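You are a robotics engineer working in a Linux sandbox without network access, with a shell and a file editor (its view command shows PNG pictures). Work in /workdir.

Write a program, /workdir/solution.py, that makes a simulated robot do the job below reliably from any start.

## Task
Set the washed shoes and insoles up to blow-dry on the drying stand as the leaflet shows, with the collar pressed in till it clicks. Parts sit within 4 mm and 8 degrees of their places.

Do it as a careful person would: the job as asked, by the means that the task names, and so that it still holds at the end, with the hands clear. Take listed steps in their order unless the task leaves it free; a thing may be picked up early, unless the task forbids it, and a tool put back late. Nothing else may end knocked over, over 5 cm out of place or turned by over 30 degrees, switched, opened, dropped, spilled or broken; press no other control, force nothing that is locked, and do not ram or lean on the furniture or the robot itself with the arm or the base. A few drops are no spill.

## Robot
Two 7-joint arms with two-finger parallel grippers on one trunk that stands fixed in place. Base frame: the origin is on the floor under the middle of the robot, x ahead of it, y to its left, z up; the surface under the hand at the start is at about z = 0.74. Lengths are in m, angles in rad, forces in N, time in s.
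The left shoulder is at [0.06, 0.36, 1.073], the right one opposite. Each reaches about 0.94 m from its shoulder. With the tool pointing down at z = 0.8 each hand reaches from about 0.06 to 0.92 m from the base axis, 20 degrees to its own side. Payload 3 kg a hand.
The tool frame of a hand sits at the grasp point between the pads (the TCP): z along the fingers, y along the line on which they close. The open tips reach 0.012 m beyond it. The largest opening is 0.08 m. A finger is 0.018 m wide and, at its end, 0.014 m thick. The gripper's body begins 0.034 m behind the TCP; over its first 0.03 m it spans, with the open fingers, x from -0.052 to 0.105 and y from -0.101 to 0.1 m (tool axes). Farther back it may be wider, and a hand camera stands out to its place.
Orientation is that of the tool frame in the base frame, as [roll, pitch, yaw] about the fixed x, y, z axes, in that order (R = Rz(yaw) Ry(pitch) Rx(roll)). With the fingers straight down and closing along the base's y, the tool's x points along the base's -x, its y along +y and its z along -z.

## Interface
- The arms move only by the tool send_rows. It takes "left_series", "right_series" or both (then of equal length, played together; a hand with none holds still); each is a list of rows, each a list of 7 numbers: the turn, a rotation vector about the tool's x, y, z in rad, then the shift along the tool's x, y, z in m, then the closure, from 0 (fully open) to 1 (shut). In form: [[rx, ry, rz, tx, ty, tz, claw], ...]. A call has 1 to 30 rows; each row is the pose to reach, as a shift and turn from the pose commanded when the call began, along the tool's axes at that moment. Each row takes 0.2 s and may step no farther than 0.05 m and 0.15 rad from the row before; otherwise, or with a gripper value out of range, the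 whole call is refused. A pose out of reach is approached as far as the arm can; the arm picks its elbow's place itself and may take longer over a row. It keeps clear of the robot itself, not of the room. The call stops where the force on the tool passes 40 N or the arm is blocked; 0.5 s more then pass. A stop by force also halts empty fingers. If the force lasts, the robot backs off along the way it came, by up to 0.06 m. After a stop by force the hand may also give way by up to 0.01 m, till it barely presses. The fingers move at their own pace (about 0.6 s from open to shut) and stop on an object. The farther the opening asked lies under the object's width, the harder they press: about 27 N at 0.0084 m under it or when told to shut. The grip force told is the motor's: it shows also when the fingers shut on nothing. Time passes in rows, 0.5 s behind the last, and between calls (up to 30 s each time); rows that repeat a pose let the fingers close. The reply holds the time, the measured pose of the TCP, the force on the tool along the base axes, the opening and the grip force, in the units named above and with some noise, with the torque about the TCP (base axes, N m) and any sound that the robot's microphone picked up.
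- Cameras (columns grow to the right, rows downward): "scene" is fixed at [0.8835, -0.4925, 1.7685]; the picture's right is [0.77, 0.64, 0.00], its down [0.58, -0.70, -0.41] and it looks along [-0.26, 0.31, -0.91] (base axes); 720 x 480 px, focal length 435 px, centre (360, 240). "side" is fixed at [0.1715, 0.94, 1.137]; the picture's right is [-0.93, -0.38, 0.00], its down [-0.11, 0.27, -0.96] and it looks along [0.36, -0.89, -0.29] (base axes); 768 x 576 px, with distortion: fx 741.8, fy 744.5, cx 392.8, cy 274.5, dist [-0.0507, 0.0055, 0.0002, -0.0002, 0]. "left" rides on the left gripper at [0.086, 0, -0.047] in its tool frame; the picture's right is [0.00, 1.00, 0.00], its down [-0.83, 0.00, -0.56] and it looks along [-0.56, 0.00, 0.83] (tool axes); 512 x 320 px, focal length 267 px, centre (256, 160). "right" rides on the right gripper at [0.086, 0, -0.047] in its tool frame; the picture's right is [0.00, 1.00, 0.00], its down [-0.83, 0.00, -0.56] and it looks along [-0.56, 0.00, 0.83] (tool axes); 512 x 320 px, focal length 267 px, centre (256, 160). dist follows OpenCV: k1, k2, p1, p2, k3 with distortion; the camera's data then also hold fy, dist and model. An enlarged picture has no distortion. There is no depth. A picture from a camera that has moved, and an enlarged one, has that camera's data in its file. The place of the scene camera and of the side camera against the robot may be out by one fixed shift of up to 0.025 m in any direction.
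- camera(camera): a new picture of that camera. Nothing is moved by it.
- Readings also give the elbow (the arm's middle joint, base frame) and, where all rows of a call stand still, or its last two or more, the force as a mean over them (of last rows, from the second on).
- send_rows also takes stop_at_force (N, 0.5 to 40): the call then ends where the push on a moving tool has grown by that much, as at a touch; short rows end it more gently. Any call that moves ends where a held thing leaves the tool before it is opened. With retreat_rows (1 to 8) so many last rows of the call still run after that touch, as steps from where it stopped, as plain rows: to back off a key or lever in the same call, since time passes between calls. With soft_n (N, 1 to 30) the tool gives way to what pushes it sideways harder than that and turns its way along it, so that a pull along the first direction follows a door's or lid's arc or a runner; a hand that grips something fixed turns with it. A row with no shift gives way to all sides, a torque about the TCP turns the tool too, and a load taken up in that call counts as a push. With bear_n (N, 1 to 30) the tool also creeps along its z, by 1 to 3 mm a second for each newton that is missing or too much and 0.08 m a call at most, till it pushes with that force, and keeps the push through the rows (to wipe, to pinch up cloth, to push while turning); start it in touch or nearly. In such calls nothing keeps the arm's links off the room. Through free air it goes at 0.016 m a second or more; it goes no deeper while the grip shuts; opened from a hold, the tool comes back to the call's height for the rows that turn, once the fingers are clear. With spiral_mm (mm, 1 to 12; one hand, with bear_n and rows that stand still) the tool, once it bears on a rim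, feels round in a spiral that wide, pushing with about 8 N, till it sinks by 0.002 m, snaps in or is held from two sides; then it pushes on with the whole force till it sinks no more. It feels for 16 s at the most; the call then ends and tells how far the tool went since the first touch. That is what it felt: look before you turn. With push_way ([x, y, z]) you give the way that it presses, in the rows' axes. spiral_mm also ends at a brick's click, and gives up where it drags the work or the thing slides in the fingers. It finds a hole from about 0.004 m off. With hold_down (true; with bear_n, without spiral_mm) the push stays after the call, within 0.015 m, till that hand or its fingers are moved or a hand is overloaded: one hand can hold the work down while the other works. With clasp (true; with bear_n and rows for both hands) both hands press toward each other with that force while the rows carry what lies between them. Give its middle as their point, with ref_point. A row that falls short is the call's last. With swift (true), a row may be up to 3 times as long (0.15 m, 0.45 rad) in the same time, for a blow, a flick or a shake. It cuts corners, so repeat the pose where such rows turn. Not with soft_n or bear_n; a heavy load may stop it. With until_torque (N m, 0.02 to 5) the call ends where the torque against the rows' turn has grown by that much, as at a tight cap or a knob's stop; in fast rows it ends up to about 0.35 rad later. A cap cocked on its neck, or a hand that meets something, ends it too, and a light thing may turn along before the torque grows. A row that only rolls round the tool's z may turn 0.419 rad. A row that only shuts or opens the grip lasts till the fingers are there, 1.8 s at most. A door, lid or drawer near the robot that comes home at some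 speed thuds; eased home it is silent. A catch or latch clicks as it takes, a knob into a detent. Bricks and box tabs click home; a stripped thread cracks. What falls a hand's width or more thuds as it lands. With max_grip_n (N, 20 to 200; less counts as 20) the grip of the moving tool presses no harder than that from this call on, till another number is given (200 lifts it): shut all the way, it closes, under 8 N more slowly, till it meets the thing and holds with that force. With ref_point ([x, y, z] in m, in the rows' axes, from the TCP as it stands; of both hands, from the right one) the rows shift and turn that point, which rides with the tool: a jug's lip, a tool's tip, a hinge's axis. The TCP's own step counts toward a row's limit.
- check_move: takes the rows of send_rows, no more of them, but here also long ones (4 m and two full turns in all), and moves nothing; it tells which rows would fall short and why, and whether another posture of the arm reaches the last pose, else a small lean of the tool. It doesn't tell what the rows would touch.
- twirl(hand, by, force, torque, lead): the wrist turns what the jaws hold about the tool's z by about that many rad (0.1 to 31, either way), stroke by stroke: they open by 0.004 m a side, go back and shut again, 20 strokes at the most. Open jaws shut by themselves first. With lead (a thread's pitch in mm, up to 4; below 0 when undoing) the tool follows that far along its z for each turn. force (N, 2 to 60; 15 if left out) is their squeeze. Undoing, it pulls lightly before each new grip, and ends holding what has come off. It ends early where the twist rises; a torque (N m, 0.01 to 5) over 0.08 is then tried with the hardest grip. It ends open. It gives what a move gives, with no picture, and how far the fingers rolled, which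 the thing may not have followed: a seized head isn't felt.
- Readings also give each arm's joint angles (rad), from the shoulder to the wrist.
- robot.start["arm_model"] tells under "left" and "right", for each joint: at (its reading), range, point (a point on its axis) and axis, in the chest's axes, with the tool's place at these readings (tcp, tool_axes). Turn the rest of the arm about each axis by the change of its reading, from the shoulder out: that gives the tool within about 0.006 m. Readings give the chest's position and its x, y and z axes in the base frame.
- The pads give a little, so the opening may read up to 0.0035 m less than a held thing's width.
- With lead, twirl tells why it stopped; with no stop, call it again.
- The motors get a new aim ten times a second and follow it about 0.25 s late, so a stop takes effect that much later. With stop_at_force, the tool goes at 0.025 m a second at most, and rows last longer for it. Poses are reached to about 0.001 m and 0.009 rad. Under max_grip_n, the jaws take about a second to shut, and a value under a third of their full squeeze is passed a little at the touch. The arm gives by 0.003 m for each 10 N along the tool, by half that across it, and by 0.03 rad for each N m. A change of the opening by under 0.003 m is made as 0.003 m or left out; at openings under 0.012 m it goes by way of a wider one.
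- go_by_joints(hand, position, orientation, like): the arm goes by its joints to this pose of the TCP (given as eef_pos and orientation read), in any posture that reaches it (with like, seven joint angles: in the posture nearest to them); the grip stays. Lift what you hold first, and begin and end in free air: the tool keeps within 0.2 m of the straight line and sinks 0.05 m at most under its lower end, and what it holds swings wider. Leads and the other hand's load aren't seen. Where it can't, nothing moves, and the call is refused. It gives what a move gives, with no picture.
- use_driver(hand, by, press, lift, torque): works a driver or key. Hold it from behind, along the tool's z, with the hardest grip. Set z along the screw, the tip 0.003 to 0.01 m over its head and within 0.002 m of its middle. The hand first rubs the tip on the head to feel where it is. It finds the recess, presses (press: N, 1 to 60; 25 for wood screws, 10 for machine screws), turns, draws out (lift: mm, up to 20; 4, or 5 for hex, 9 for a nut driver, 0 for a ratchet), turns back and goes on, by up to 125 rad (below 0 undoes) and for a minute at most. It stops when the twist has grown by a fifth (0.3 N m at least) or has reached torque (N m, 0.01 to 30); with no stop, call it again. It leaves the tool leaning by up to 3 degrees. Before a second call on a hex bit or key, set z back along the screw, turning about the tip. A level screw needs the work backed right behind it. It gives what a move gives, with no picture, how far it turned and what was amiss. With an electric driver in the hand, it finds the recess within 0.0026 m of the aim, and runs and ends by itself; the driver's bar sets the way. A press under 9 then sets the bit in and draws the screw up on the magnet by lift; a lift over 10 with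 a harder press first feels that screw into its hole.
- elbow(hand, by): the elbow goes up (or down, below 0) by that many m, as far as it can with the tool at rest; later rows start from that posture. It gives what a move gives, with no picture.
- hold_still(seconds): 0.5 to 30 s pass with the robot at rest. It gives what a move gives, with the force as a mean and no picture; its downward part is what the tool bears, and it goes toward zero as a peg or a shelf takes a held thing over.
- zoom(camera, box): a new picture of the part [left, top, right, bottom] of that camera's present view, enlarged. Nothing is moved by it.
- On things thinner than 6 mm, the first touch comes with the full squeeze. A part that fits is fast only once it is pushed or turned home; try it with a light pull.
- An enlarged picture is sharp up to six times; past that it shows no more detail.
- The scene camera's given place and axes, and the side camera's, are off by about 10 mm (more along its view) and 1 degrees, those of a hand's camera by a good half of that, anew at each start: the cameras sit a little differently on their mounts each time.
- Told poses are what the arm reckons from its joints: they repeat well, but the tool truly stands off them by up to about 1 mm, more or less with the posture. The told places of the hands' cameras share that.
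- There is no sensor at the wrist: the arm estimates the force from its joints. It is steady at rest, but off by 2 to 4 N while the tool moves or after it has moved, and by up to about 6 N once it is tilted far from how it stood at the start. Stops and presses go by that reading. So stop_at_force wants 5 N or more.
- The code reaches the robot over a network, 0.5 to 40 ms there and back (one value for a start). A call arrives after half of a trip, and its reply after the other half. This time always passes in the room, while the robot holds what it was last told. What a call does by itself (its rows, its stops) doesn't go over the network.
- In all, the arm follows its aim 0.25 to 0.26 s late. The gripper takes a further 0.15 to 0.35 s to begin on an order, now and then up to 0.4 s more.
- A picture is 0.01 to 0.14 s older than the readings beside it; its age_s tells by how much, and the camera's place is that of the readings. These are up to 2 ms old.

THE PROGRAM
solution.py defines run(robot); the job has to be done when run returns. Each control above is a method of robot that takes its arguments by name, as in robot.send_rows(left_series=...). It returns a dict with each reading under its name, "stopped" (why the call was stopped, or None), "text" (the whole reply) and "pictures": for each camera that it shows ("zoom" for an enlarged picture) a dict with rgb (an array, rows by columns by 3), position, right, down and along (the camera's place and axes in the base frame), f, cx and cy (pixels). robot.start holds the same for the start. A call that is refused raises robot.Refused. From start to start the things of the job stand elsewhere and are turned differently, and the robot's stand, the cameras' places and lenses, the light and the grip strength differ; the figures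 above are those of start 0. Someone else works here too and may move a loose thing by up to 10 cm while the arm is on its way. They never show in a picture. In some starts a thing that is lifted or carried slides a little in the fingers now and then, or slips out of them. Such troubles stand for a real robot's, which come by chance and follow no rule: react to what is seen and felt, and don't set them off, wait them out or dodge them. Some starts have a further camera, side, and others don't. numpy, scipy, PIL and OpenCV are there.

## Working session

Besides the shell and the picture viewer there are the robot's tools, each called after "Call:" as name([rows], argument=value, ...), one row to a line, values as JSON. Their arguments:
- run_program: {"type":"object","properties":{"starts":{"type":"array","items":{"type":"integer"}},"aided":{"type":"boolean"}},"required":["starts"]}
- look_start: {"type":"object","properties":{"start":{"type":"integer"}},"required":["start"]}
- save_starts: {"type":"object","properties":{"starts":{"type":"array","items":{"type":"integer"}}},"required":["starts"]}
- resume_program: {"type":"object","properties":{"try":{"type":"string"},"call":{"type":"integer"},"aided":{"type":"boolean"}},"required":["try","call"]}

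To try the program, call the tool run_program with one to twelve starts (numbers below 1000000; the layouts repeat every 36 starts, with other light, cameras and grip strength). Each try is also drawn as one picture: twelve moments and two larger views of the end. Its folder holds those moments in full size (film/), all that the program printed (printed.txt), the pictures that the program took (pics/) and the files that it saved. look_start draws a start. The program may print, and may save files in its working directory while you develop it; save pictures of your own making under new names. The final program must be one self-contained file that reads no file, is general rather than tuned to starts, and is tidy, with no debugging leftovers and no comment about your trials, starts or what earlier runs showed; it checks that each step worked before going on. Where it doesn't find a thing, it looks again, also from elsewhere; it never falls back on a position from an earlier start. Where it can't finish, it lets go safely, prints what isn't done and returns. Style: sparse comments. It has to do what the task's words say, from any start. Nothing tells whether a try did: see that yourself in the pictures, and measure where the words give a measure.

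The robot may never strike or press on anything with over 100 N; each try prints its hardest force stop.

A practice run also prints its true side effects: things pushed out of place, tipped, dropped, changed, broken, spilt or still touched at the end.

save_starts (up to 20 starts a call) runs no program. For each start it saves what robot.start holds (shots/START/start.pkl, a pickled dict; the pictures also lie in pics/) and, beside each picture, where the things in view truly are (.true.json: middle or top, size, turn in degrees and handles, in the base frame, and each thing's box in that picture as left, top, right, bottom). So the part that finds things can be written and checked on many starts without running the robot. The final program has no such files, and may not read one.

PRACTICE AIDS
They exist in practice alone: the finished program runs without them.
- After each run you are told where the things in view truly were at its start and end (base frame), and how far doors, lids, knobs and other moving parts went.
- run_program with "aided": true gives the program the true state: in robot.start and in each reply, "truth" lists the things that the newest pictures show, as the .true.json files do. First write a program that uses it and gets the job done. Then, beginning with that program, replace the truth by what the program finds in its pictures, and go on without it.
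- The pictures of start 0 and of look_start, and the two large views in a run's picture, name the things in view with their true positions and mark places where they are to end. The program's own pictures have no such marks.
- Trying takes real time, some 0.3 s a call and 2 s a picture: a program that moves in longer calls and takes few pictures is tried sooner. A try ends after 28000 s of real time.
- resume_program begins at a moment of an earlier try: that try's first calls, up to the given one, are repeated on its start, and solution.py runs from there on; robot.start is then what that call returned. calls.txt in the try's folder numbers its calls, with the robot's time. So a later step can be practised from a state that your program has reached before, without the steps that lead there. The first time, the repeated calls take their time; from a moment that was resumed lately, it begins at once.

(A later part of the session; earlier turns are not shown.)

```bash
cd /workdir; cat src/d_things.py; cat src/e_find.py
```

```text
# ---------------------------------------------------------------- the things and how to hold them

class Grasp:
    """A spare grasp serves to pick up what has fallen over, but not to seat it; a close one crowds the camera."""

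    def __init__(self, T, width, play, cost, spare=False):
        self.T, self.width, self.cost, self.spare = T, width, cost, spare
        self.opening, self.close = min(width + 2 * play, WIDE), False


def grasps(point, width, play, pitches=(0,), rolls=(0,), yaws=(0,), frame=np.eye(4), cost=0, per=(15, 15)):
    """Grasps from above in the frame, closing along its y, with the camera on either side."""
    return [Grasp(shift(*point) @ frame @ turn(z=yaw) @ turn(x=roll) @ turn(y=pitch) @ DOWN @ turn(z=flip), width, play,
                  cost + (pitch / per[0]) ** 2 + (roll / per[1]) ** 2)
            for yaw, roll, pitch, flip in itertools.product(yaws, rolls, pitches, (0, 180))]


def around(point, width, frame=np.eye(4), backs=(0,), pitches=range(0, 360, 15), yaws=(0,), cost=3):
    """Spare grasps from all round the closing line, with the pads drawn back by these amounts."""
    return [Grasp(g.T @ shift(z=-back), width, 9, cost + back / 3, True)
            for g in grasps(point, width, 9, pitches, yaws=yaws, frame=frame) for back in backs]


class Kind:
    """cue is the colour that gives a thing away, and needs the least score of a sighting."""

    def __init__(self, name, count, mesh, cue, needs, candidates=(), spins=1, rests=(np.eye(4),), trust=1):
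        self.name, self.count, self.mesh, self.cue, self.rests, self.trust = name, count, mesh, cue, rests, trust
        self.needs, self.marks, self.alike = needs, mesh.marks(cue), [np.eye(4)]
        self.round, self.candidates = spins > 4, candidates
        self.twins = np.array([turn(z=360 * k / spins) for k in range(spins)])
        for grasp in candidates:
            grasp.close = length(mesh.cloud - apply(grasp.T, CAMERA[:3, 3])).min() < 38
            grasp.cost += 1.5 * grasp.close

    @functools.cache
    def holds(self, spare=False):
        """The grasps that leave room for the thing itself, with or without the spare ones."""
        return [g for g in self.candidates if g.spare <= spare and self.admits(g, g.opening)]

    def admits(self, grasp, opening):
        return all(hand_gap(apply(inv(grasp.T @ shift(z=-back)), self.mesh.cloud), opening) > 1.2 for back in (0, 8, 20))

    def misfit(self, A, B):
        """Distance of the middles (mm) and angle (degrees) between two poses.

        Turns that don't show are left out, and an insole's lean in its slot counts for little.
        """
        angle = min(apart(A, B @ twin)[1] for twin in self.twins)
        if self.round:
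            angle = np.degrees(np.arccos(min(dot(A[:3, 2], B[:3, 2]), 1)))
        offset = apply(inv(B) @ A, self.mesh.centre) - self.mesh.centre
        return length(offset * (1, 0.4 if self is INSOLE else 1, 1)), angle

    def differ(self, A, B):
        distance, angle = self.misfit(A, B)
        return distance > 6 or angle > 12


class Thing:
    def __init__(self, kind, T):
        self.kind, self.mesh, self.T = kind, kind.mesh, T

    @property
    def middle(self):
        return apply(self.T, self.mesh.centre)

    @property
    def level(self):
        """The upright frame at the thing's origin that heads the way its x does."""
        return shift(*self.T[:3, 3]) @ turn(z=heading_of(self.T))

    @property
    def on_edge(self):
        return self.kind is INSOLE and self.T[2, 2] > 0.95

    @property
    def spread(self):
        """How it may be off where it rests."""
        if self.on_edge:
            return np.array([30, 30, 0, 0.15, 0, 0.5])
        if self.kind is DRYER or max(dot(self.T[2, :3], rest[2, :3]) for rest in self.kind.rests) < 0.9999:
            return LOOSE
        return SLIDING * (1, 1, 1, 1, 1, not self.kind.round)


def span(limit, step):
    return np.arange(-limit, limit + 1, step)


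STAND = Kind('stand', 1, stand_mesh(), 't', 0.9)
LEAFLET = Kind('leaflet', 1, leaflet_mesh(), 'c', 0.65, trust=0.02)
RACK = Kind('insole rack', 1, rack_mesh(), 'd', 0.65, spins=2)
HOLDER = Kind('dryer holder', 1, holder_mesh(), 'd', 0.8, spins=4)
SHOE = Kind('shoe', 2, shoe_mesh(), 'g', 0.8,
            grasps((14, 0, 40), 51.5, 10, span(30, 15), span(10, 10), per=(15, 6))
            + around((-35, 0, 16), 66) + around((-50, 0, 18), 36, turn(x=90)), trust=0.2)
INSOLE = Kind('insole', 2, insole_mesh(), 'n', 0.7,
              [g for x, z in ((30, 48), (10, 39), (-15, 34), (-35, 33))
               for g in grasps((x, 0, z), 4, 8, span(30, 15), cost=(x / 20) ** 2)]
              + [g for x in (-45, -30) for back, tilts in ((6, (0,)), (11.3, (0,)), (13.2, (-12, 12)), (15.3, (-24, 24)))
                 for g in around((x, 0, 20.6), 41.2, turn(x=90), (back,), np.add.outer((0, 180), tilts).ravel())]
              + around((-15, 0, 20), 4, backs=(12,), pitches=range(45, 316, 15)) + around((62, 0, 42), 4),
              rests=(shift(z=1.95) @ turn(x=90), shift(z=1.95) @ turn(x=-90)))
JOINER = Kind('joiner', 2, joiner_mesh(), 'k', 0.95,
              grasps((0, 0, 53), 20, 9, span(45, 15), per=(10, 10))
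              + [g for z, width in ((53, 20), (31, 29), (9, 20))
                 for g in around((0, 0, z), width, backs=(0, 6), pitches=range(30, 181, 15))], spins=24)
SPOUT = Kind('spout', 2, spout_mesh(), 'b', 0.85,
             grasps((17, 0, 47), 22, 9, span(45, 15), span(40, 10), per=(10, 10))
             + around((37.5, 0, 20), 28, backs=(6,), pitches=span(45, 15), yaws=(-30, 0, 30))
             + around((37.5, 0, 12), 28, turn(z=90), (0, 6)) + around((-40.6, 0, 18), 22, turn(z=90), (0, 6))
             + around((-20, 0, 46), 22, turn(x=90), (0, 6)) + around((-20, 0, 46), 22))
CARTRIDGE = Kind('cartridge', 1, cartridge_mesh(), 'l', 0.95,
                 grasps((0, 0, 22), 5.8, 8, span(20, 10), per=(10, 10))
                 + around((0, 0, 22), 5.8, pitches=span(45, 15)) + around((0, 0, 22), 19.6, pitches=span(45, 15), yaws=(90,))
                 + [g for back, pitches in ((10.3, (0,)), (12.8, (-15, 15)), (15.3, (-30, 30)))
                    for g in around((0, 0, 3), 44.2, backs=(back,), pitches=pitches, yaws=range(0, 180, 20))]
                 + around((0, 0, 3), 44.2, backs=(0, 8), pitches=range(60, 301, 20), yaws=range(0, 180, 20)), spins=2)
COLLAR = Kind('collar', 1, collar_mesh(), 'o', 0.95,
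              grasps((0, 0, 30), 56, 9, span(45, 15), per=(10, 10))
              + around((0, 0, 24), 56, backs=(0, 8), pitches=range(45, 181, 15)), spins=24)
DRYER = Kind('dryer', 1, dryer_mesh(), 'p', 0.9,
             grasps((0, 0, 112), 56.4, 10, span(45, 15), span(30, 15), yaws=(-20, 0, 20))
             + [g for side in (-1, 1) for rise in (0, -15, -30, -45) for yaw in span(20, 10)
                for g in grasps((0, 0, 65), 51.5, 9, (side * (90 - rise),), frame=turn(z=90 + yaw), per=(90, 90),
                                cost=(yaw / 12) ** 2 + (rise / 20) ** 2)]
             + [g for z, width in ((65, 51.5), (112, 56.4)) for side in (-90, 90) for g in around(
                 (0, 0, z), width, turn(z=90), (7,), side + span(45, 15), span(27, 9))]
             + [g for roll in (-110, -90, -70, 70, 90, 110)
                for g in around((75, 0, 97), 34.5, turn(x=roll, y=-3.75), (0, 6), span(45, 15), cost=12)]
             + around((0, 0, 15), 40, backs=(0, 6), pitches=range(60, 181, 20), yaws=range(0, 360, 30), cost=20),
             rests=(shift(z=19.5) @ turn(84.9, 6.1), shift(z=19.5) @ turn(-84.9, 6.1)))
CARTRIDGE.alike = [turn(z=yaw) for yaw in range(0, 180, 30)]
DRYER.alike = [turn(z=yaw) for yaw in (0, -6, 6, -12, 12, -20, 20, -30, 30)]
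SPOUT.alike = [shift(37.5) @ turn(z=yaw) @ shift(-37.5) for yaw in (0, -10, 10)]
LEAFLET.alike = [shift(x, y) for x in span(20, 20) for y in span(16, 16)]
RACK.alike = [shift(y=y) @ turn(z=yaw) for y in (-4, 0, 4) for yaw in (-3, 0, 3)]
KINDS = (LEAFLET, STAND, HOLDER, RACK, SHOE, INSOLE, SPOUT, CARTRIDGE, COLLAR, DRYER, JOINER)


class Seat:
    """A place for a kind of thing on a base.

    depth is how far the thing sinks in, push how hard it is pressed home and sag how it settles when let go.
    """

    def __init__(self, kind, x, y, z, depth=0, push=0, leeway=(3.4, 7), sag=np.eye(4)):
        self.kind, self.local, self.depth, self.push, self.sag = kind, shift(x, y, z), depth, push, sag
        self.leeway = np.array(leeway)


DROOP = shift(37.5, 0, -8.6) @ turn(y=-4) @ shift(-37.5, 0, 8.6)
LIST = shift(20) @ turn(y=1.8) @ shift(-20)
STEPS = [[Seat(SHOE, -60, y, 12, leeway=(2.3, 2.5)) for y in (-44, 44)],
         [Seat(INSOLE, -60.3, y, 12, 20, leeway=(2.2, 10)) for y in (-102.4, 102.4)],
         [Seat(JOINER, 68, y, 18, 24, 10) for y in (-44, 44)],
         [Seat(SPOUT, 30.5, y, 56, 24, 10, (2.2, 1.9), DROOP) for y in (-44, 44)],
         [Seat(CARTRIDGE, 132, 0, 18, 24, 6, (3, 5))],
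         [Seat(COLLAR, 132, 0, 34, 8, 25)],
         [Seat(DRYER, 132, 0, 46, 28, 8, (2, 4), LIST)]]
SEATS = [seat for seats in STEPS for seat in seats]
IN_HOLDER = Seat(DRYER, 0, 0, 7, 29, sag=LIST)
IN_COLLAR = Seat(DRYER, 132, 0, 46, 28, sag=LIST)
IN_RACK = [Seat(INSOLE, -3, y, 10, 20) for y in (-20, 20)]
SPINS = np.array([turn(z=yaw) for yaw in range(0, 360, 15)])


# ---------------------------------------------------------------- finding things

# Per colour letter: log red/green, log blue/green and log brightness against the grey table, then their spreads.
PALETTE = {'w': (0, 0, 0, 0.025, 0.025, 0.45), 'c': (0.045, -0.05, 0.2, 0.02, 0.025, 0.4),
           'k': (-0.02, 0.01, -1.1, 0.06, 0.05, 0.45), 'n': (-0.08, 0.1, -1, 0.04, 0.04, 0.4),
           'f': (-0.05, 0.07, -0.3, 0.025, 0.025, 0.3), 't': (-0.19, 0.04, -0.3, 0.05, 0.025, 0.5),
           'b': (-0.22, 0.2, -0.35, 0.05, 0.04, 0.5), 'g': (-0.42, -0.19, -0.7, 0.15, 0.06, 0.4),
           'l': (-0.31, -0.95, -0.45, 0.09, 0.35, 0.5), 'y': (0.28, -1.1, -0.5, 0.06, 0.3, 0.4),
           'o': (0.77, -0.75, -0.75, 0.22, 0.28, 0.6), 'd': (0.24, -0.33, -0.35, 0.05, 0.1, 0.5),
           'p': (0.19, 0.03, 0.15, 0.045, 0.04, 0.5)}
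LETTERS = {letter: k for k, letter in enumerate(PALETTE)} | {'m': 0, 'h': 11}
RANDOM = np.random.default_rng(1)


def first(pair):
    return pair[0]


def white_of(views):
    logs = np.log(np.vstack([view.rgb[::4, ::4].reshape(-1, 3) for view in views]) + 4.0)
    return np.median(logs - logs.mean(1, keepdims=True), 0) + np.median(logs)


def colours_of(view):
    """For each colour letter, how much each pixel belongs to it; grey counts for more where it shows edges."""
    if view.colours is None:
        r, g, b = (np.log(cv2.GaussianBlur(view.rgb.astype(np.float32), (0, 0), 0.8) + 4)
                   - view.arm.white.astype(np.float32)).transpose(2, 0, 1)
        features = r - g, b - g, (r + g + b) / 3
        odds = np.array([(1 + sum(((f - m) / s) ** 2 for f, m, s in zip(features, row, row[3:])) / 12) ** -7.5
                         / np.prod(row[3:]) ** 0.5 for row in PALETTE.values()], np.float32)
        odds /= odds.sum(0) + 1e-3
        slope = np.hypot(*np.gradient(view.smooth.mean(2)))
        busy = np.clip(cv2.GaussianBlur(np.minimum(slope, 0.25), (0, 0), view.f / 120) * 10 - 0.55, 0, 1)
        odds[LETTERS['n']] += odds[2] * np.clip(-2 * features[2] - 2, 0, 0.9)
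        grey, square = odds[:3].sum(0), np.ones((int(view.f / 14),) * 2)
        odds[:3] = ((grey - odds[2] * (1 - busy)) * (0.4 + 0.6 * busy),
                    cv2.morphologyEx(np.minimum(1.3 * odds[1] + 0.4 * odds[0], 1) * busy, cv2.MORPH_CLOSE, square),
                    np.maximum(odds[2], grey * np.clip(2 * cv2.morphologyEx(features[2], cv2.MORPH_BLACKHAT, square)
                                                       - 0.3, 0, 1)))
        view.colours = (odds * 255).astype(np.uint8)
    return view.colours


def cover(view, mesh, T):
    """The pixels that the mesh covers, with a small margin."""
    mask = np.zeros(view.rgb.shape[:2], np.uint8)
    corners = apply(T, mesh.triangles)
    pixels = view.project(corners[(apply(inv(view.T), corners)[..., 2] > 10).all(1)])[0]
    for triangle in pixels[(pixels.max(1) > 0).all(1) & (pixels.min(1) < view.size).all(1)]:
        cv2.fillConvexPoly(mask, triangle.astype(np.int32), 1)
    return cv2.dilate(mask, np.ones((5, 5))) > 0


def table_edges(views):
    """Where the grey top ends at the front and on the left, or None where the views don't tell."""
    def edge(steps, points):
        grey, seen = 0, 0
        for view in views:
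            pixels, inside = view.project(points)
            inside &= (pixels[..., 1] < 225) | (abs(pixels[..., 0] - view.centre[0]) < 60)
            grey += (inside * (sample(view.smooth, pixels)[..., 2] ** 2 > 0.5 * np.exp(view.arm.white[2]))
                     * (sample(colours_of(view)[0], pixels) > 70)).sum(1)
            seen += inside.sum(1)
        ends = np.flatnonzero((seen > 10) & (grey < 0.35 * seen))
        return steps[ends[0]] if len(ends) else None

    xs, ys = np.arange(400, 100, -5.0), np.arange(540, 850, 5.0)
    return (edge(xs, np.array([[(x, y, 0) for y in range(100, 560, 8)] for x in xs])),
            edge(ys, np.array([[(x, y, 0) for x in range(400, 1000, 8)] for y in ys])))


class Clues:
    """The colours in some views, as far as the things already known don't account for them."""

    def __init__(self, views, known, table):
        self.views, self.known, self.table = views, [], table
        self.maps = [np.pad(colours_of(view) / np.float32(127.5) - 1, ((0, 0), (1, 1), (1, 1))) for view in views]
        for view, maps in zip(views, self.maps):
            maps[LETTERS['d'], maps[LETTERS['n']] > -0.3] = 0
            for mesh, T in view.hands:
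                maps[:, 1:-1, 1:-1][:, cover(view, mesh, T)] = 0
        for thing in known:
            self.add(thing)

    def add(self, thing):
        self.known.append(thing)
        letters = PALETTE if thing.kind is LEAFLET else {'w', 'c', *thing.mesh.colours}
        own = [LETTERS[letter] for letter in letters]
        for view, maps in zip(self.views, self.maps):
            mask = cover(view, thing.mesh, thing.T)
            values = np.maximum(maps[:, rows + 1, columns + 1], 0)
            values[LETTERS['n']] *= 'k' not in letters or values[LETTERS['k']] == 0
            values[own] = 0
            maps[:, rows + 1, columns + 1] = values
            fringe = np.pad(cv2.dilate(mask.astype(np.uint8), np.ones((9, 9))), 1) > 0
            maps[0, fringe] = np.minimum(maps[0, fringe], 0)

    def agreement(self, kind, poses, unseen=0.15, count=None):
        """How well the colours agree with each pose, from -1 to 1; unseen is the weight of spots that don't show."""
        spots, normals, letters = (part[:count] for part in kind.marks)
        total, weight = 0, 0.1 * len(spots)
        for view, maps in zip(self.views, self.maps):
            local = (inv(view.T) @ poses).astype(np.float32)
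            points = local[:, :3, :3] @ spots.T + local[:, :3, 3:]
            depth = np.maximum(points[:, 2], 40)
            facing = np.maximum(-np.einsum('nik,nik->nk', local[:, :3, :3] @ normals.T, points), 0) * 350 / depth ** 2
            u, v = (np.clip(points[:, k] * view.f / depth + view.centre[k] + 1, 0, view.size[k] + 1).astype(int)
                    for k in (0, 1))
            values = maps[[LETTERS[letter] for letter in letters], v, u] * (points[:, 2] > 40)
            total += (values * np.minimum(facing, 2)).sum(1)
            weight += (np.where(values == 0, unseen, 1) * np.minimum(facing, 2)).sum(1)
        return total / weight

    def guesses(self, kind, cue, turns):
        """Poses on the table that each put a spot of the cue colour on a pixel of that colour."""
        rays = []
        for view, maps in zip(self.views, self.maps):
            pixels = np.argwhere(maps[LETTERS[cue]] > 0.4)[:, ::-1] - 0.5
            ways = np.c_[(pixels - view.centre) / view.f, np.ones(len(pixels))] @ view.T[:3, :3].T
            ways = -ways[ways[:, 2] < -0.3] / ways[ways[:, 2] < -0.3, 2:]
            rays.append(np.c_[view.T[:3, 3] + ways * view.T[2, 3], -ways])
        rays = np.vstack(rays)
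        rays = rays[self.table.holds(rays[:, :3] + 25 * rays[:, 3:]) & (rays[:, 0] > self.table.front + 10)]
        if not len(rays):
            return turns[:0]
        rays = RANDOM.choice(rays, len(turns))
        spots, _, letters = kind.marks
        spots, share = spots[letters == cue], RANDOM.random((len(turns), 1))
        spots = share * RANDOM.choice(spots, len(turns)) + (1 - share) * spots.mean(0)
        spots = np.einsum('nij,nj->ni', turns[:, :3, :3], spots)
        poses = turns.copy()
        poses[:, :3, 3] = rays[:, :3] + rays[:, 3:] * (spots[:, 2:] + turns[:, 2:3, 3]) - spots
        return poses

    def climb(self, kind, poses, free):
        """Improves the most promising poses at random; returns the best ones with their agreement."""
        scores = np.concatenate([self.agreement(kind, poses[k:k + 1000], 0.6, 150) for k in range(0, len(poses), 1000)])
        centre = shift(*kind.mesh.centre)
        freedom = np.array([1, 1, 0.6 * free, free, free, float(kind is not LEAFLET)])
        freedom *= np.repeat([kind.mesh.radius, 1.3], 3)
        for keep, size in ((70, 0.2), (50, 0.15), (40, 0.1), (30, 0.07), (20, 0.05), (14, 0.03),
                           (14, 0.02)):
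            for _ in range(1 + 2 * free):
                best = np.argsort(-scores)
                cells = np.c_[poses[best, :2, 3] / 2 / size / freedom[0], poses[best, :3, 2] / 0.5,
                              poses[best, :3, 0] / 0.5 * (not kind.round)].round()
                best = best[np.sort(np.unique(cells, axis=0, return_index=True)[1])[:keep]]
                steps = RANDOM.normal(size=(len(best), 12, 6)) * size * freedom
                steps[:, 0] = 0
                trials = np.repeat(poses[best, None] @ centre, 12, 1).reshape(-1, 4, 4)
                trials[:, :3, :3] = Rotation.from_rotvec(steps.reshape(-1, 6)[:, 3:]).as_matrix() @ trials[:, :3, :3]
                trials[:, :3, 3] += steps.reshape(-1, 6)[:, :3]
                trials = trials @ inv(centre)
                trials[:, 2, 3] += free * np.maximum(-kind.mesh.lowest(trials), 0)
                results = self.agreement(kind, trials, 0.6, 6000 // keep + 80).reshape(-1, 12)
                poses, scores = trials[results.argmax(1) + 12 * np.arange(len(best))], results.max(1)
        return poses[np.argsort(-scores)], -np.sort(-scores)

    def best_views(self, thing):
        def worth(view):
            return view.project(apply(thing.T, thing.kind.marks[0]))[1].mean() / length(view.T[:3, 3] - thing.middle)
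        return sorted(self.views, key=worth)[-4:]

    def choose(self, kind, poses, free=False):
        """The thing, at one of the poses or near it, that fits best by colour and edges, and how well it does."""
        choice, tried = (-1, None), []
        if len(poses):
            poses, scores = self.climb(kind, poses, free)
            for T in poses[scores > 0.4 * scores[0]]:
                if len(tried) < 6 and all(kind.differ(T, other) for other in tried):
                    tried.append(T)
                    choice = max(choice, self.refine(Thing(kind, T), free), key=first)
        if choice[1]:
            choice = max(choice, *[self.refine(Thing(kind, choice[1].T @ T), free) for T in kind.alike], key=first)
        return choice

    def refine(self, thing, free=False):
        views = self.best_views(thing)
        for reaches in ((9, 6, 4, 3), (4, 2.5, 2, 1.5)):
            found = fit(thing, views, self.known, reaches, LOOSE if free else thing.spread)
        if any(other.kind is thing.kind and length(other.middle - thing.middle) < 20 for other in self.known):
            return -1, thing
        if not self.table.holds(thing.middle, 10):
            return -1, thing
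        return found + self.agreement(thing.kind, thing.T[None])[0], thing

    def search(self, kind, fallen=False):
        """Looks for a thing that rests as it usually does or, if fallen, in any way at all."""
        if fallen:
            turns = np.tile(np.eye(4), (12000, 1, 1))
            downs = RANDOM.choice(kind.mesh.sides, len(turns), p=kind.mesh.side_shares)
            downs = unit(downs + RANDOM.choice([0, 0.1, 0.6], (len(turns), 1)) * RANDOM.normal(size=downs.shape))
            across = unit(np.cross(downs, RANDOM.normal(size=downs.shape)))
            turns[:, :3, :3] = np.stack([across, np.cross(across, downs), -downs], 1)
            turns[:, 2, 3] = RANDOM.choice([0, 0, 0, 12, 42], len(turns)) - kind.mesh.lowest(turns)
        else:
            yaws = [-90] if kind is LEAFLET else range(0, 360, 5)
            turns = RANDOM.choice([turn(z=yaw) @ rest for yaw in yaws for rest in kind.rests], 2500)
        cue = 'w' if fallen and kind is JOINER else kind.cue
        return self.choose(kind, self.guesses(kind, cue, turns), fallen)

    def racked(self, rack, slots):
        """The insoles that stand in these slots of the rack, each with how well it fits."""
        def attempt(ends):
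            pair = [Thing(INSOLE, rack.T @ shift(0, y, 10) @ turn(z=end)) for y, end in zip(slots, ends)]
            for reaches in ((6, 4, 3), (3, 2, 1.5)):
                found = [fit(thing, self.best_views(thing), self.known + [t for t in pair if t is not thing], reaches,
                             (4, 0.5, 0, 0.1, 0, 0.02)) for thing in pair]
            return [(share + self.agreement(INSOLE, thing.T[None])[0], thing) for share, thing in zip(found, pair)]

        return max(map(attempt, itertools.product((0, 180), repeat=len(slots))), key=lambda a: sum(c[0] for c in a))
```

```bash
cd /workdir/runs/039_start57; awk -F'[][ ]' '$2>=700 && $2<=830' log.txt | grep -vE "base shown|fit stand|regrip|unwind" | cut -c1-170 | head -100
```

```text
[701 1042s] across joiner 0.92 [ 1.2 -0.  -1.   0.  -0.8 -0. ] truth-est [ 0.3 -0.3  1.1] tilt 2/0
[708 1046s] across joiner 0.97 [ 1.  -0.  -1.   0.  -0.9 -0. ] truth-est [ 0.  -0.4  1.2] tilt 1/0
[713 1053s]   rows {'stop_at_force': 7} F [ 1.9 -0.1 -0.3] gap 0.019 STOP stopped in row 9 (right hand): FORCE []
[713 1053s] touch: left -0.8
[714 1055s]   rows {'bear_n': 10} F [-0.3 -1.9 10.2] gap 0.019 STOP  []
[714 1055s] put: left -0.9
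[715 1057s]   open right 31.0 -> gap 31.3 F [ 1.7  0.2 -0.5] q [ 0.48  0.78  0.05  1.59 -0.04  0.78 -2.82]
[719 1059s]  fit joiner 2 q 0.96 [657.9 -11.8  18.   -0.    0.   72.5] moved 0.6 0.0
[719 1059s] placed [ -0.4   0.4  -0.    0.    0.  165. ] [0.6 0. ] truth-est [-0.1 -0.2 -0. ] tilt 0/0
[719 1059s] plan joiner 14.4 1 Stop
[720 1062s] TAKE right joiner grasp [  0.   0.  53.   0.  15. 180.] opening 38 tool [ 312.5 -193.2   53.     0.    15.    32.1]
[724 1070s]  fit joiner 1 q 0.80 [ 312.5 -193.7    0.    -0.    -0.  -117.9] moved 0.5 0.0
[726 1071s]  fit joiner 1 q 0.76 [ 312.5 -193.5    0.    -0.    -0.  -117.9] moved 0.2 0.0
[732 1079s]   open right 0 -> gap 19.0 F [3.  1.5 0.2] q [ 0.72  0.12 -0.13  2.84  0.04  0.45 -0.01]
[733 1079s]  grip joiner q 0.85 delta [ 0.1  0.5 -0.1  0.1  0.3  0. ]
[733 1079s] PUT [ 569.5   -8.4   18.     0.     0.  -122.5] tool [569.7  -8.4  70.7  -0.1  14.8  27.9] F [3.  1.5 0.2]
[735 1082s]   rows {} F [ 2.8  1.6 -3.1] gap 0.0 STOP stopped in row 6 (right hand): the held thing left the tool; the commanded pose is now the measured one []
[735 1082s] MISHAP the joiner slipped out of the fingers
[738 1088s] TRUTH off pipe joiner 288.7 [ 410. -156.   15.] 88.0 90
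[743 1094s]  fit spout 3 q 0.71 [ 516.3 -200.1   -0.     0.    -0.   -97.8] moved 0.6 0.2
[743 1094s]  fit cartridge 3 q 0.67 [388.8  25.4   0.    0.    0.  170.9] moved 0.7 0.9
[743 1094s] find joiner 1.54 [ 440.3 -157.9   14.6   89.8    5.2  -92.4]
[751 1107s] find joiner 1.61 [ 440.8 -158.2   14.4   89.6    0.2  -92.6]
[751 1107s] plan joiner 33.2 2 Stop
[757 1122s] TAKE left joiner grasp [ 5.8  0.  54.6  0.  75.   0. ] opening 38 tool [ 386.3 -155.8   20.6    0.2  -14.6   -2.6]
[763 1132s]  fit joiner 1 q 0.74 [ 441.2 -157.2   14.4   89.6    0.2  -92. ] moved 1.1 0.5
[765 1133s]  fit joiner 1 q 0.75 [ 441.6 -157.3   14.4   89.6    0.2  -91.8] moved 0.4 0.2
[771 1141s]   open left 0 -> gap 18.7 F [ 0.5 -0.8 -0.4] q [ 1.09  0.68 -0.08  2.01 -0.48  0.36  1.44]
[772 1141s]  grip joiner q 0.72 delta [ 4.2  0.3 -3.9 -0.   7.2 -0.1]
[772 1141s] PUT [555. 315.   0.   0.   0.  45.] tool [552.6 317.4  49.4   0.7  68.2 135.4] F [ 0.5 -0.8 -0.4]
[789 1166s] across joiner 0.89 [-5.8 -0.   1.7  0.  -7.3  0. ] truth-est [-0.1  0.8 -5.9] tilt 173/0
[794 1172s] ADOPT
[795 1172s] across joiner 0.9 [-4.5 -0.   4.   0.  -8.9  0. ] truth-est [-0.4  1.2 -5.2] tilt 180/8
[800 1178s]   rows {'stop_at_force': 7} F [ 2.7 -0.7  1.3] gap 0.0187 STOP stopped in row 2 (left hand): FORCE []
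[800 1178s] touch: left -0.4
[800 1178s] put: left -0.4
[801 1179s]   open left 30.7 -> gap 30.6 F [ 2.8 -0.8  1. ] q [-0.07  0.55 -0.13  2.47  2.13  1.32  0.14]
[804 1181s]  fit joiner 2 q 0.73 [556.2 314.5  -0.    0.   -0.   45. ] moved 1.3 0.0
[804 1181s] plan joiner 12.1 1 Stop
[814 1195s] TAKE left joiner grasp [ 0.  0. 53.  0.  0.  0.] opening 38 tool [556.2 314.5  53.    0.    0.  -45. ]
[818 1202s]  fit joiner 1 q 0.65 [555.4 315.    0.   -0.    0.   45. ] moved 0.9 0.0
[820 1204s]  fit joiner 1 q 0.65 [555.9 314.5   0.   -0.    0.   45. ] moved 0.7 0.0
[826 1212s]   open left 0 -> gap 19.0 F [3.  0.2 0.3] q [ 0.3   0.41 -0.18  2.38  0.21  0.36 -0.85]
[827 1212s]  grip joiner q 0.73 delta [ 2.3 -0.2 -1.5  0.  -2.8  0. ]
[827 1212s] PUT [569.5  -8.4  18.    0.   -0.  -62.5] tool [ 567.8   -9.3   69.    -0.1    2.8 -152.6] F [3.  0.2 0.3]
```

```bash
cd /workdir; cat src/c_vision.py; sed -n '/def joiner_mesh/,/^def spout/p' src/a_geometry.py; cat tmp/iv.py
```

```text
# ---------------------------------------------------------------- seeing

FINGER = Mesh(([[(x * wide, y, z) for x, y in ((-1, near), (1, near), (1, far), (-1, far))]
                for z, wide, near, far in ((-34, 11, 1, 28), (-22, 11, 1, 26), (-7, 10, -0.6, 16), (13, 10, -0.6, 15),
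                                           (13, 0, 7, 7))], 'k'))
SLIDING = np.array([30, 30, 0, 0, 0, 0.5])
LOOSE = np.array([10, 10, 10, 0.2, 0.2, 0.2])


def sample(image, pixels):
    return cv2.remap(image, (pixels - 0.5).astype(np.float32), None, cv2.INTER_LINEAR, borderMode=cv2.BORDER_REPLICATE)


class View:
    def __init__(self, arm, picture):
        self.arm, self.rgb = arm, picture['rgb']
        self.tool, self.colours = arm.T, None
        self.f, self.centre = picture['f'], np.array([picture['cx'], picture['cy']])
        self.size = np.array(self.rgb.shape[1::-1])
        self.smooth = cv2.GaussianBlur(np.sqrt(self.rgb.astype(np.float32) + 6), (0, 0), 0.8)
        self.hands = [(FINGER, arm.T @ turn(z=z) @ shift(y=arm.gap / 2)) for z in (0, 180)]
        self.hands.append((hand_mesh(round(arm.partner.gap)), arm.partner.T))

    @property
    def T(self):
        return self.tool @ self.arm.mount @ CAMERA

    def project(self, points):
        """Pixels of the points, and whether each is in the picture."""
        local = apply(inv(self.T), points)
        pixels = local[..., :2] / np.maximum(local[..., 2:], 1) * self.f + self.centre
        return pixels, (local[..., 2] > 20) & (pixels > 2).all(-1) & (pixels < self.size - 2).all(-1)

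    def sees(self, points, things):
        """Which points are in the picture and hidden neither by the things nor by the hands."""
        seen = self.project(points)[1]
        eye = self.T[:3, 3]
        for mesh, T in self.hands + [(thing.mesh, thing.T) for thing in things]:
            near = seen & (length(np.cross(unit(points - eye), apply(T, mesh.centre) - eye)) < mesh.radius)
            if near.any():
                back = inv(T)
                seen[near] = ~mesh.hides(apply(back, eye), apply(back, points[near]))
        return seen

    def outline(self, thing, others):
        """Visible points on the thing's edges, and the directions across these edges in the picture."""
        mesh = thing.mesh
        facing = dot(apply(inv(thing.T), self.T[:3, 3]) - mesh.middles, mesh.normals) > 0
        a, b = facing[mesh.edges[:, 2:].T]
        ends = apply(thing.T, mesh.vertices)[mesh.edges[(a != b) | (a & mesh.sharp), :2]]
        ends = ends[(apply(inv(self.T), ends)[..., 2] > 10).all(1)]
        if not len(ends):
            return np.zeros((0, 3)), np.zeros((0, 2))
        along = np.diff(self.project(ends)[0], axis=1)[:, 0]
        sizes = length(along) + 1e-6
        total = np.cumsum(sizes)
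        marks = np.arange(0, total[-1], max(3, total[-1] / 1200))
        k = np.searchsorted(total, marks)
        points = ends[k, 1] + (ends[k, 0] - ends[k, 1]) * ((total[k] - marks) / sizes[k])[:, None]
        seen = self.sees(points, [thing, *others])
        return points[seen], unit(along[k[seen], ::-1] * (1, -1))

    def edge_offsets(self, pixels, across, reach):
        """How far the nearest edge lies across each pixel, and how distinct it is (0 to 1)."""
        steps = np.arange(-np.ceil(reach) - 2, np.ceil(reach) + 2.1, 0.5)
        profile = sample(self.smooth, pixels[:, None] + across[:, None] * steps[:, None])
        slope = length(profile[:, 2:] - profile[:, :-2])
        before, here, after, steps = slope[:, :-2], slope[:, 1:-1], slope[:, 2:], steps[2:-2]
        merit = np.sqrt(here) * (here >= after) * (here > before) * np.exp(-0.5 * (steps / (0.6 * reach)) ** 2)
        best = np.arange(len(pixels)), merit.argmax(1)
        before, here, after = before[best], here[best], after[best]
        offsets = steps[best[1]] + 0.5 * np.clip(0.5 * (before - after) / (before - 2 * here + after - 1e-6), -1, 1)
        return offsets, np.minimum(here / 0.8, 1) * (merit[best] > 0) * (here > 0.2)

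    def edge_terms(self, thing, others, reach, frame):
        """Least-squares terms that pull the model onto the edges within reach (mm), and the counts of hits and tries.

        The unknowns are the thing's twist in the frame and the turn of the camera about the fingers.
        """
        points, across = self.outline(thing, others)
        if len(points) < 8:
            return np.zeros((9, 10)), np.zeros(2)
        local = apply(inv(self.T), points)
        scale = self.f / np.median(local[:, 2])
        width = max(reach * scale, 2)
        offsets, weights = self.edge_offsets(self.project(points)[0], across, width)
        hits = ((abs(offsets) < max(1.2, 0.8 * scale)) * np.minimum(2 * weights, 1)).sum()
        gain = np.c_[across, -dot(across, local[:, :2]) / local[:, 2]] * self.f / local[:, 2:]
        gain = gain @ self.T[:3, :3].T
        rows = np.hstack([gain @ frame[:3, :3], np.cross(points - frame[:3, 3], gain) @ frame[:3, :3],
                          np.cross(gain, points - self.tool[:3, 3]) @ self.tool[:3, :3]])
        weights = weights / (1 + (offsets / (0.4 * width)) ** 2) / (0.25 + (0.3 * scale) ** 2)
        weights *= min(0.3, 60 / len(points))
        return rows.T * weights @ np.c_[rows, offsets], np.array([hits, len(points)])


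def fit(thing, views, others, reaches, spread, frame=None):
    """Moves the thing's model onto the edges in the views and returns the share of its outline that is found.

    spread tells how far it may shift and turn along the axes of frame; reaches are the search widths in mm.
    """
    lying = frame is None and thing.mesh.lowest(thing.T) < 3
    frame = thing.level if frame is None else frame
    stiffness, total = (np.array(spread) + 1e-6) ** -2.0, np.zeros(6)
    for reach in reaches:
        terms, (hits, tries) = map(sum, zip(*[view.edge_terms(thing, others, reach, frame) for view in views]))
        if lying:
            foot = min(apply(thing.T, thing.mesh.hull), key=lambda point: point[2])
            row = np.r_[UP, np.cross(foot - frame[:3, 3], UP) @ frame[:3, :3], 0, 0, 0, -foot[2]]
            terms += 25 * np.outer(row[:9], row)
        step = np.linalg.solve(terms[:6, :6] + np.diag(stiffness), terms[:6, 9] - stiffness * total)
        total += step
        thing.T = frame @ twist(step) @ inv(frame) @ thing.T
    return hits / max(tries, 20)


def locate_fingers(arm, views):
    """Shifts the camera on its mount until the dark pads of the open hand lie where the views show them."""
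    view = next(view for view in views if view.arm is arm)
    light = np.mean([view.smooth.sum(2) for view in views if view.arm is arm], 0)
    rim = np.vstack([np.linspace((9, 49.4, 7.6), (9.1, 49.4, -3.4), 8), np.linspace((9, 43, 9.4), (9, 48, 9.4), 8)])
    outward = np.repeat([(0, 1, 0), (0, 0, 1.4)], 8, 0)
    rim, outward = (np.vstack([half, half * (1, -1, 1)]) for half in (rim, outward))
    for step, count in ((1.4, 15), (0.4, 6), (0.1, 6)):
        shifts = np.array(list(itertools.product(np.arange(-count, count + 1) * step, repeat=3)))
        contrast = 0
        for side in (1, -1):
            points = apply(view.tool, rim + side * max(step, 0.35) * outward - shifts[:, None])
            pixels = view.project(points)[0]
            contrast += side * sample(light, pixels).sum(1)
        arm.mount = shift(*shifts[contrast.argmax()]) @ arm.mount


def calibrate(arms, things, views, reaches):
    """Corrects the turn of the hands' cameras about the fingers together with the poses of the things."""
    stiffness = (np.concatenate([t.spread for t in things] + [[0.015] * 3] * len(arms)) + 1e-6) ** -2.0
    total = np.zeros(len(stiffness))
    for reach in reaches:
        normal, pull = np.diag(stiffness), -stiffness * total
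        for (k, thing), view in itertools.product(enumerate(things), views):
            terms = view.edge_terms(thing, [t for t in things if t is not thing], reach, thing.level)[0]
            unknowns = np.r_[6 * k + np.arange(6), 6 * len(things) + 3 * arms.index(view.arm) + np.arange(3)]
            normal[np.ix_(unknowns, unknowns)] += terms[:, :9] * thing.kind.trust
            pull[unknowns] += terms[:, 9] * thing.kind.trust
        steps = np.linalg.solve(normal, pull)
        total += steps
        for thing, step in zip(things, steps[:6 * len(things)].reshape(-1, 6)):
            thing.T = thing.level @ twist(step) @ inv(thing.level) @ thing.T
        for arm, step in zip(arms, steps[6 * len(things):].reshape(-1, 3)):
            arm.mount = twist(np.r_[0, 0, 0, step]) @ arm.mount
def joiner_mesh():
    return Mesh(lathe([(0, 0), (9, 0), (10, 1), (10, 24), (14.5, 24), (14.5, 38), (10, 38), (10, 61), (9.2, 62),
                       (7.7, 62), (0, 62)], 'wwwwwwwwwk'))


def spout_mesh():
from tools.off import *
import sys
run,a,b=sys.argv[1],int(sys.argv[2]),int(sys.argv[3])
arms,V=load(run,lambda d:a<=d['n']<=b)
ims=[]
for v in V:
    im=cv2.convertScaleAbs(v.rgb[...,::-1],alpha=1.3).copy(); th=things_of(v)
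    for t in th:
        if t.kind.name==sys.argv[4]:
            for u in v.project(v.outline(t,[o for o in th if o is not t])[0])[0][::3]: cv2.circle(im,tuple(int(x) for x in (u-0.5)*16),10,(0,0,255),-1,cv2.LINE_AA,4)
    cv2.putText(im,str(v.d['n']),(5,20),0,0.6,(0,255,255),1); ims.append(cv2.resize(im,(512,320)))
while len(ims)%3: ims.append(0*ims[0])
cv2.imwrite('tmp/m.jpg',np.vstack([np.hstack(ims[k:k+3]) for k in range(0,len(ims),3)]))
```

```bash
cd /workdir; ./py tmp/iv.py 039_start57 736 830 joinerX; cat tools/off.py; sed -n '/^class Mesh/,/^def stand_mesh/p' src/a_geometry.py
```

```text
import sys; sys.path.insert(0,'/workdir')
import pickle,warnings; warnings.filterwarnings('ignore')
import solution as S
from solution import *
S.log=lambda *a: print(*a)
BYNAME={k.name:k for k in NAMES.values()}
class FArm: pass
def load(run,sel=lambda d:True,mount='last'):
    D=pickle.load(open(f'/workdir/runs/{run}/views.pkl','rb')); arms={}
    for side in SIDES:
        a=arms[side]=FArm(); a.side=side; a.held=None
        ms=[d['mount'] for d in D if d['side']==side]; a.mount=ms[-1] if mount=='last' and ms else np.eye(4)
    for side in SIDES:
        p=arms[side].partner=FArm(); p.T=shift(z=-5000); p.gap=80
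    V=[]
    for i,d in enumerate(D):
        d['i']=i
        if not sel(d): continue
        a=arms[d['side']]; a.T=d['T']; a.gap=d['gap']
        v=View(a,dict(rgb=cv2.imdecode(np.frombuffer(d['png'],np.uint8),1),f=d['f'],cx=d['cx'],cy=d['cy'])); v.d=d; V.append(v)
    return arms,V
def things_of(v): return [Thing(BYNAME[n],T.copy()) for n,T,h in v.d['things']]
class Mesh:
    """Quads lofted through rings of points; each quad has a colour letter."""

    def __init__(self, *lofts, crease=0.5):
        vertices, quads, colours, edges = [], [], [], []
        for rings, letters in lofts:
            rings = np.asarray(rings, float)
            m, n = rings.shape[:2]
            v = sum(map(len, vertices)) + np.arange(m * n).reshape(m, n)
            w = np.roll(v, -1, 1)
            q = sum(map(len, quads)) + np.arange((m - 1) * n).reshape(m - 1, n)
            beside = np.vstack([q[0], q, q[-1]])
            vertices.append(rings.reshape(-1, 3))
            quads.append(np.stack([v[:-1], w[:-1], w[1:], v[1:]], -1).reshape(-1, 4))
            colours.append(np.broadcast_to(np.array(list(letters))[:, None], q.shape).ravel())
            edges.append(np.stack([v, w, beside[:-1], beside[1:]], -1).reshape(-1, 4))
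            edges.append(np.stack([v[:-1], v[1:], np.roll(q, 1, 1), q], -1).reshape(-1, 4))
        self.vertices, quads, edges = np.vstack(vertices), np.vstack(quads), np.vstack(edges)
        self.colours = np.concatenate(colours)
        corners = self.vertices[quads]
        across = np.cross(corners[:, 2] - corners[:, 0], corners[:, 3] - corners[:, 1])
        self.middles, self.normals = corners.mean(1), unit(across)
        self.edges = edges[length(self.vertices[edges[:, 0]] - self.vertices[edges[:, 1]]) > 1e-3]
        a, b = self.edges[:, 2:].T
        self.sharp = (a == b) | (self.colours[a] != self.colours[b])
        self.sharp |= dot(self.normals[a], self.normals[b]) < crease
        triangles = np.vstack([corners[:, :3], corners[:, [0, 2, 3]]])
        areas = length(np.cross(triangles[:, 1] - triangles[:, 0], triangles[:, 2] - triangles[:, 0])) / 2
        self.triangles = triangles[areas > 1e-4]
        self.area = areas.sum()
        low, high = self.vertices.min(0), self.vertices.max(0)
        self.centre, self.radius = (low + high) / 2, length(high - low) / 2
        hull = ConvexHull(self.vertices)
        self.hull, self.sides = self.vertices[hull.vertices], hull.equations[:, :3]
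        a, b, c = self.vertices[hull.simplices.T]
        self.side_shares = length(np.cross(b - a, c - a)) / length(np.cross(b - a, c - a)).sum()

        random = np.random.default_rng(0)
        pick = random.choice(len(areas), int(self.area / 5), p=areas / self.area)
        self.spots = np.einsum('ni,nij->nj', random.dirichlet([1, 1, 1], len(pick)), triangles[pick])
        self.spot_quads = pick % len(quads)
        ends = self.vertices[self.edges[self.sharp, :2]]
        rims = [np.linspace(a, b, int(length(b - a) / 3) + 2) for a, b in ends]
        points = np.vstack([*rims, self.spots])
        self.cloud = points[np.unique(points // 3.5, axis=0, return_index=True)[1]]

    def lowest(self, poses):
        return (poses[..., 2, :3] @ self.hull.T).min(-1) + poses[..., 2, 3]

    def marks(self, cue):
        """Spots on the outside, with their normals and colour letters; the cue colour gets more than its share."""
        pick = np.arange(480)
        pick[::7] = np.resize(np.flatnonzero(self.colours[self.spot_quads] == cue)[::-1], len(pick[::7]))
        spots, quads = self.spots[pick], self.spot_quads[pick]
        bare = [not self.hides(spot + 200 * normal, [spot - 1.1 * normal])[0]
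                for spot, normal in zip(spots, self.normals[quads])]
        return spots[bare].astype(np.float32), self.normals[quads[bare]].astype(np.float32), self.colours[quads[bare]]

    def hides(self, eye, points):
        """Which of the points lie behind this mesh as seen from the eye."""
        P = self.triangles - eye
        A = np.cross(P[:, [1, 2, 0]], P[:, [2, 0, 1]])
        volume = dot(A[:, 0], P[:, 0])
        facing = volume < -1e-5
        A = (A[facing] / volume[facing, None, None]).astype(np.float32)
        rays = (points - eye).astype(np.float32)
        a, b, c = (A[:, k] @ rays.T for k in range(3))
        return ((np.minimum(np.minimum(a, b), c) > 0) & (a + b + c > 1 + 1.2 / length(rays))).any(0)


def lathe(profile, letters, x=0, y=0, sides=24):
    a = np.arange(sides) * 2 * np.pi / sides
    ring = np.c_[np.cos(a), np.sin(a), 0 * a] * 2 / (1 + np.cos(np.pi / sides))
    return [r * ring + (x, y, z) for r, z in profile], letters


def prism(outline, heights, letters):
    outline = np.asarray(outline, float)
    middle = 0 * outline + outline.mean(0)
    rings = [(middle, heights[0]), *[(outline, z) for z in heights], (middle, heights[-1])]
    return [np.c_[ring, np.full(len(ring), z)] for ring, z in rings], letters


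def block(x, y, half_x, half_y, heights, letters):
    return prism(np.array([[-1, -1], [1, -1], [1, 1], [-1, 1]]) * (half_x, half_y) + (x, y), heights, letters)


def moved(loft, T):
    return apply(T, loft[0]), loft[1]


def mirrored(half, count=32):
    """A smooth closed curve through the points of its half at y >= 0."""
    half = np.array(half, float)
    ring = np.vstack([half, half[-2::-1] * (1, -1, 1)])
    return CubicSpline(np.linspace(0, 1, len(ring)), ring, bc_type='periodic')(np.arange(count) / count)


def slot(y, floor, clips, posts, letter):
    walls = [block(x, y + side * 5, 12, 1.65, (floor, floor + 20.2), letter) for x in clips for side in (-1, 1)]
    return walls + [block(x, y, 1.6, 6, (floor, floor + 30), letter) for x in posts]


def stand_mesh():
```

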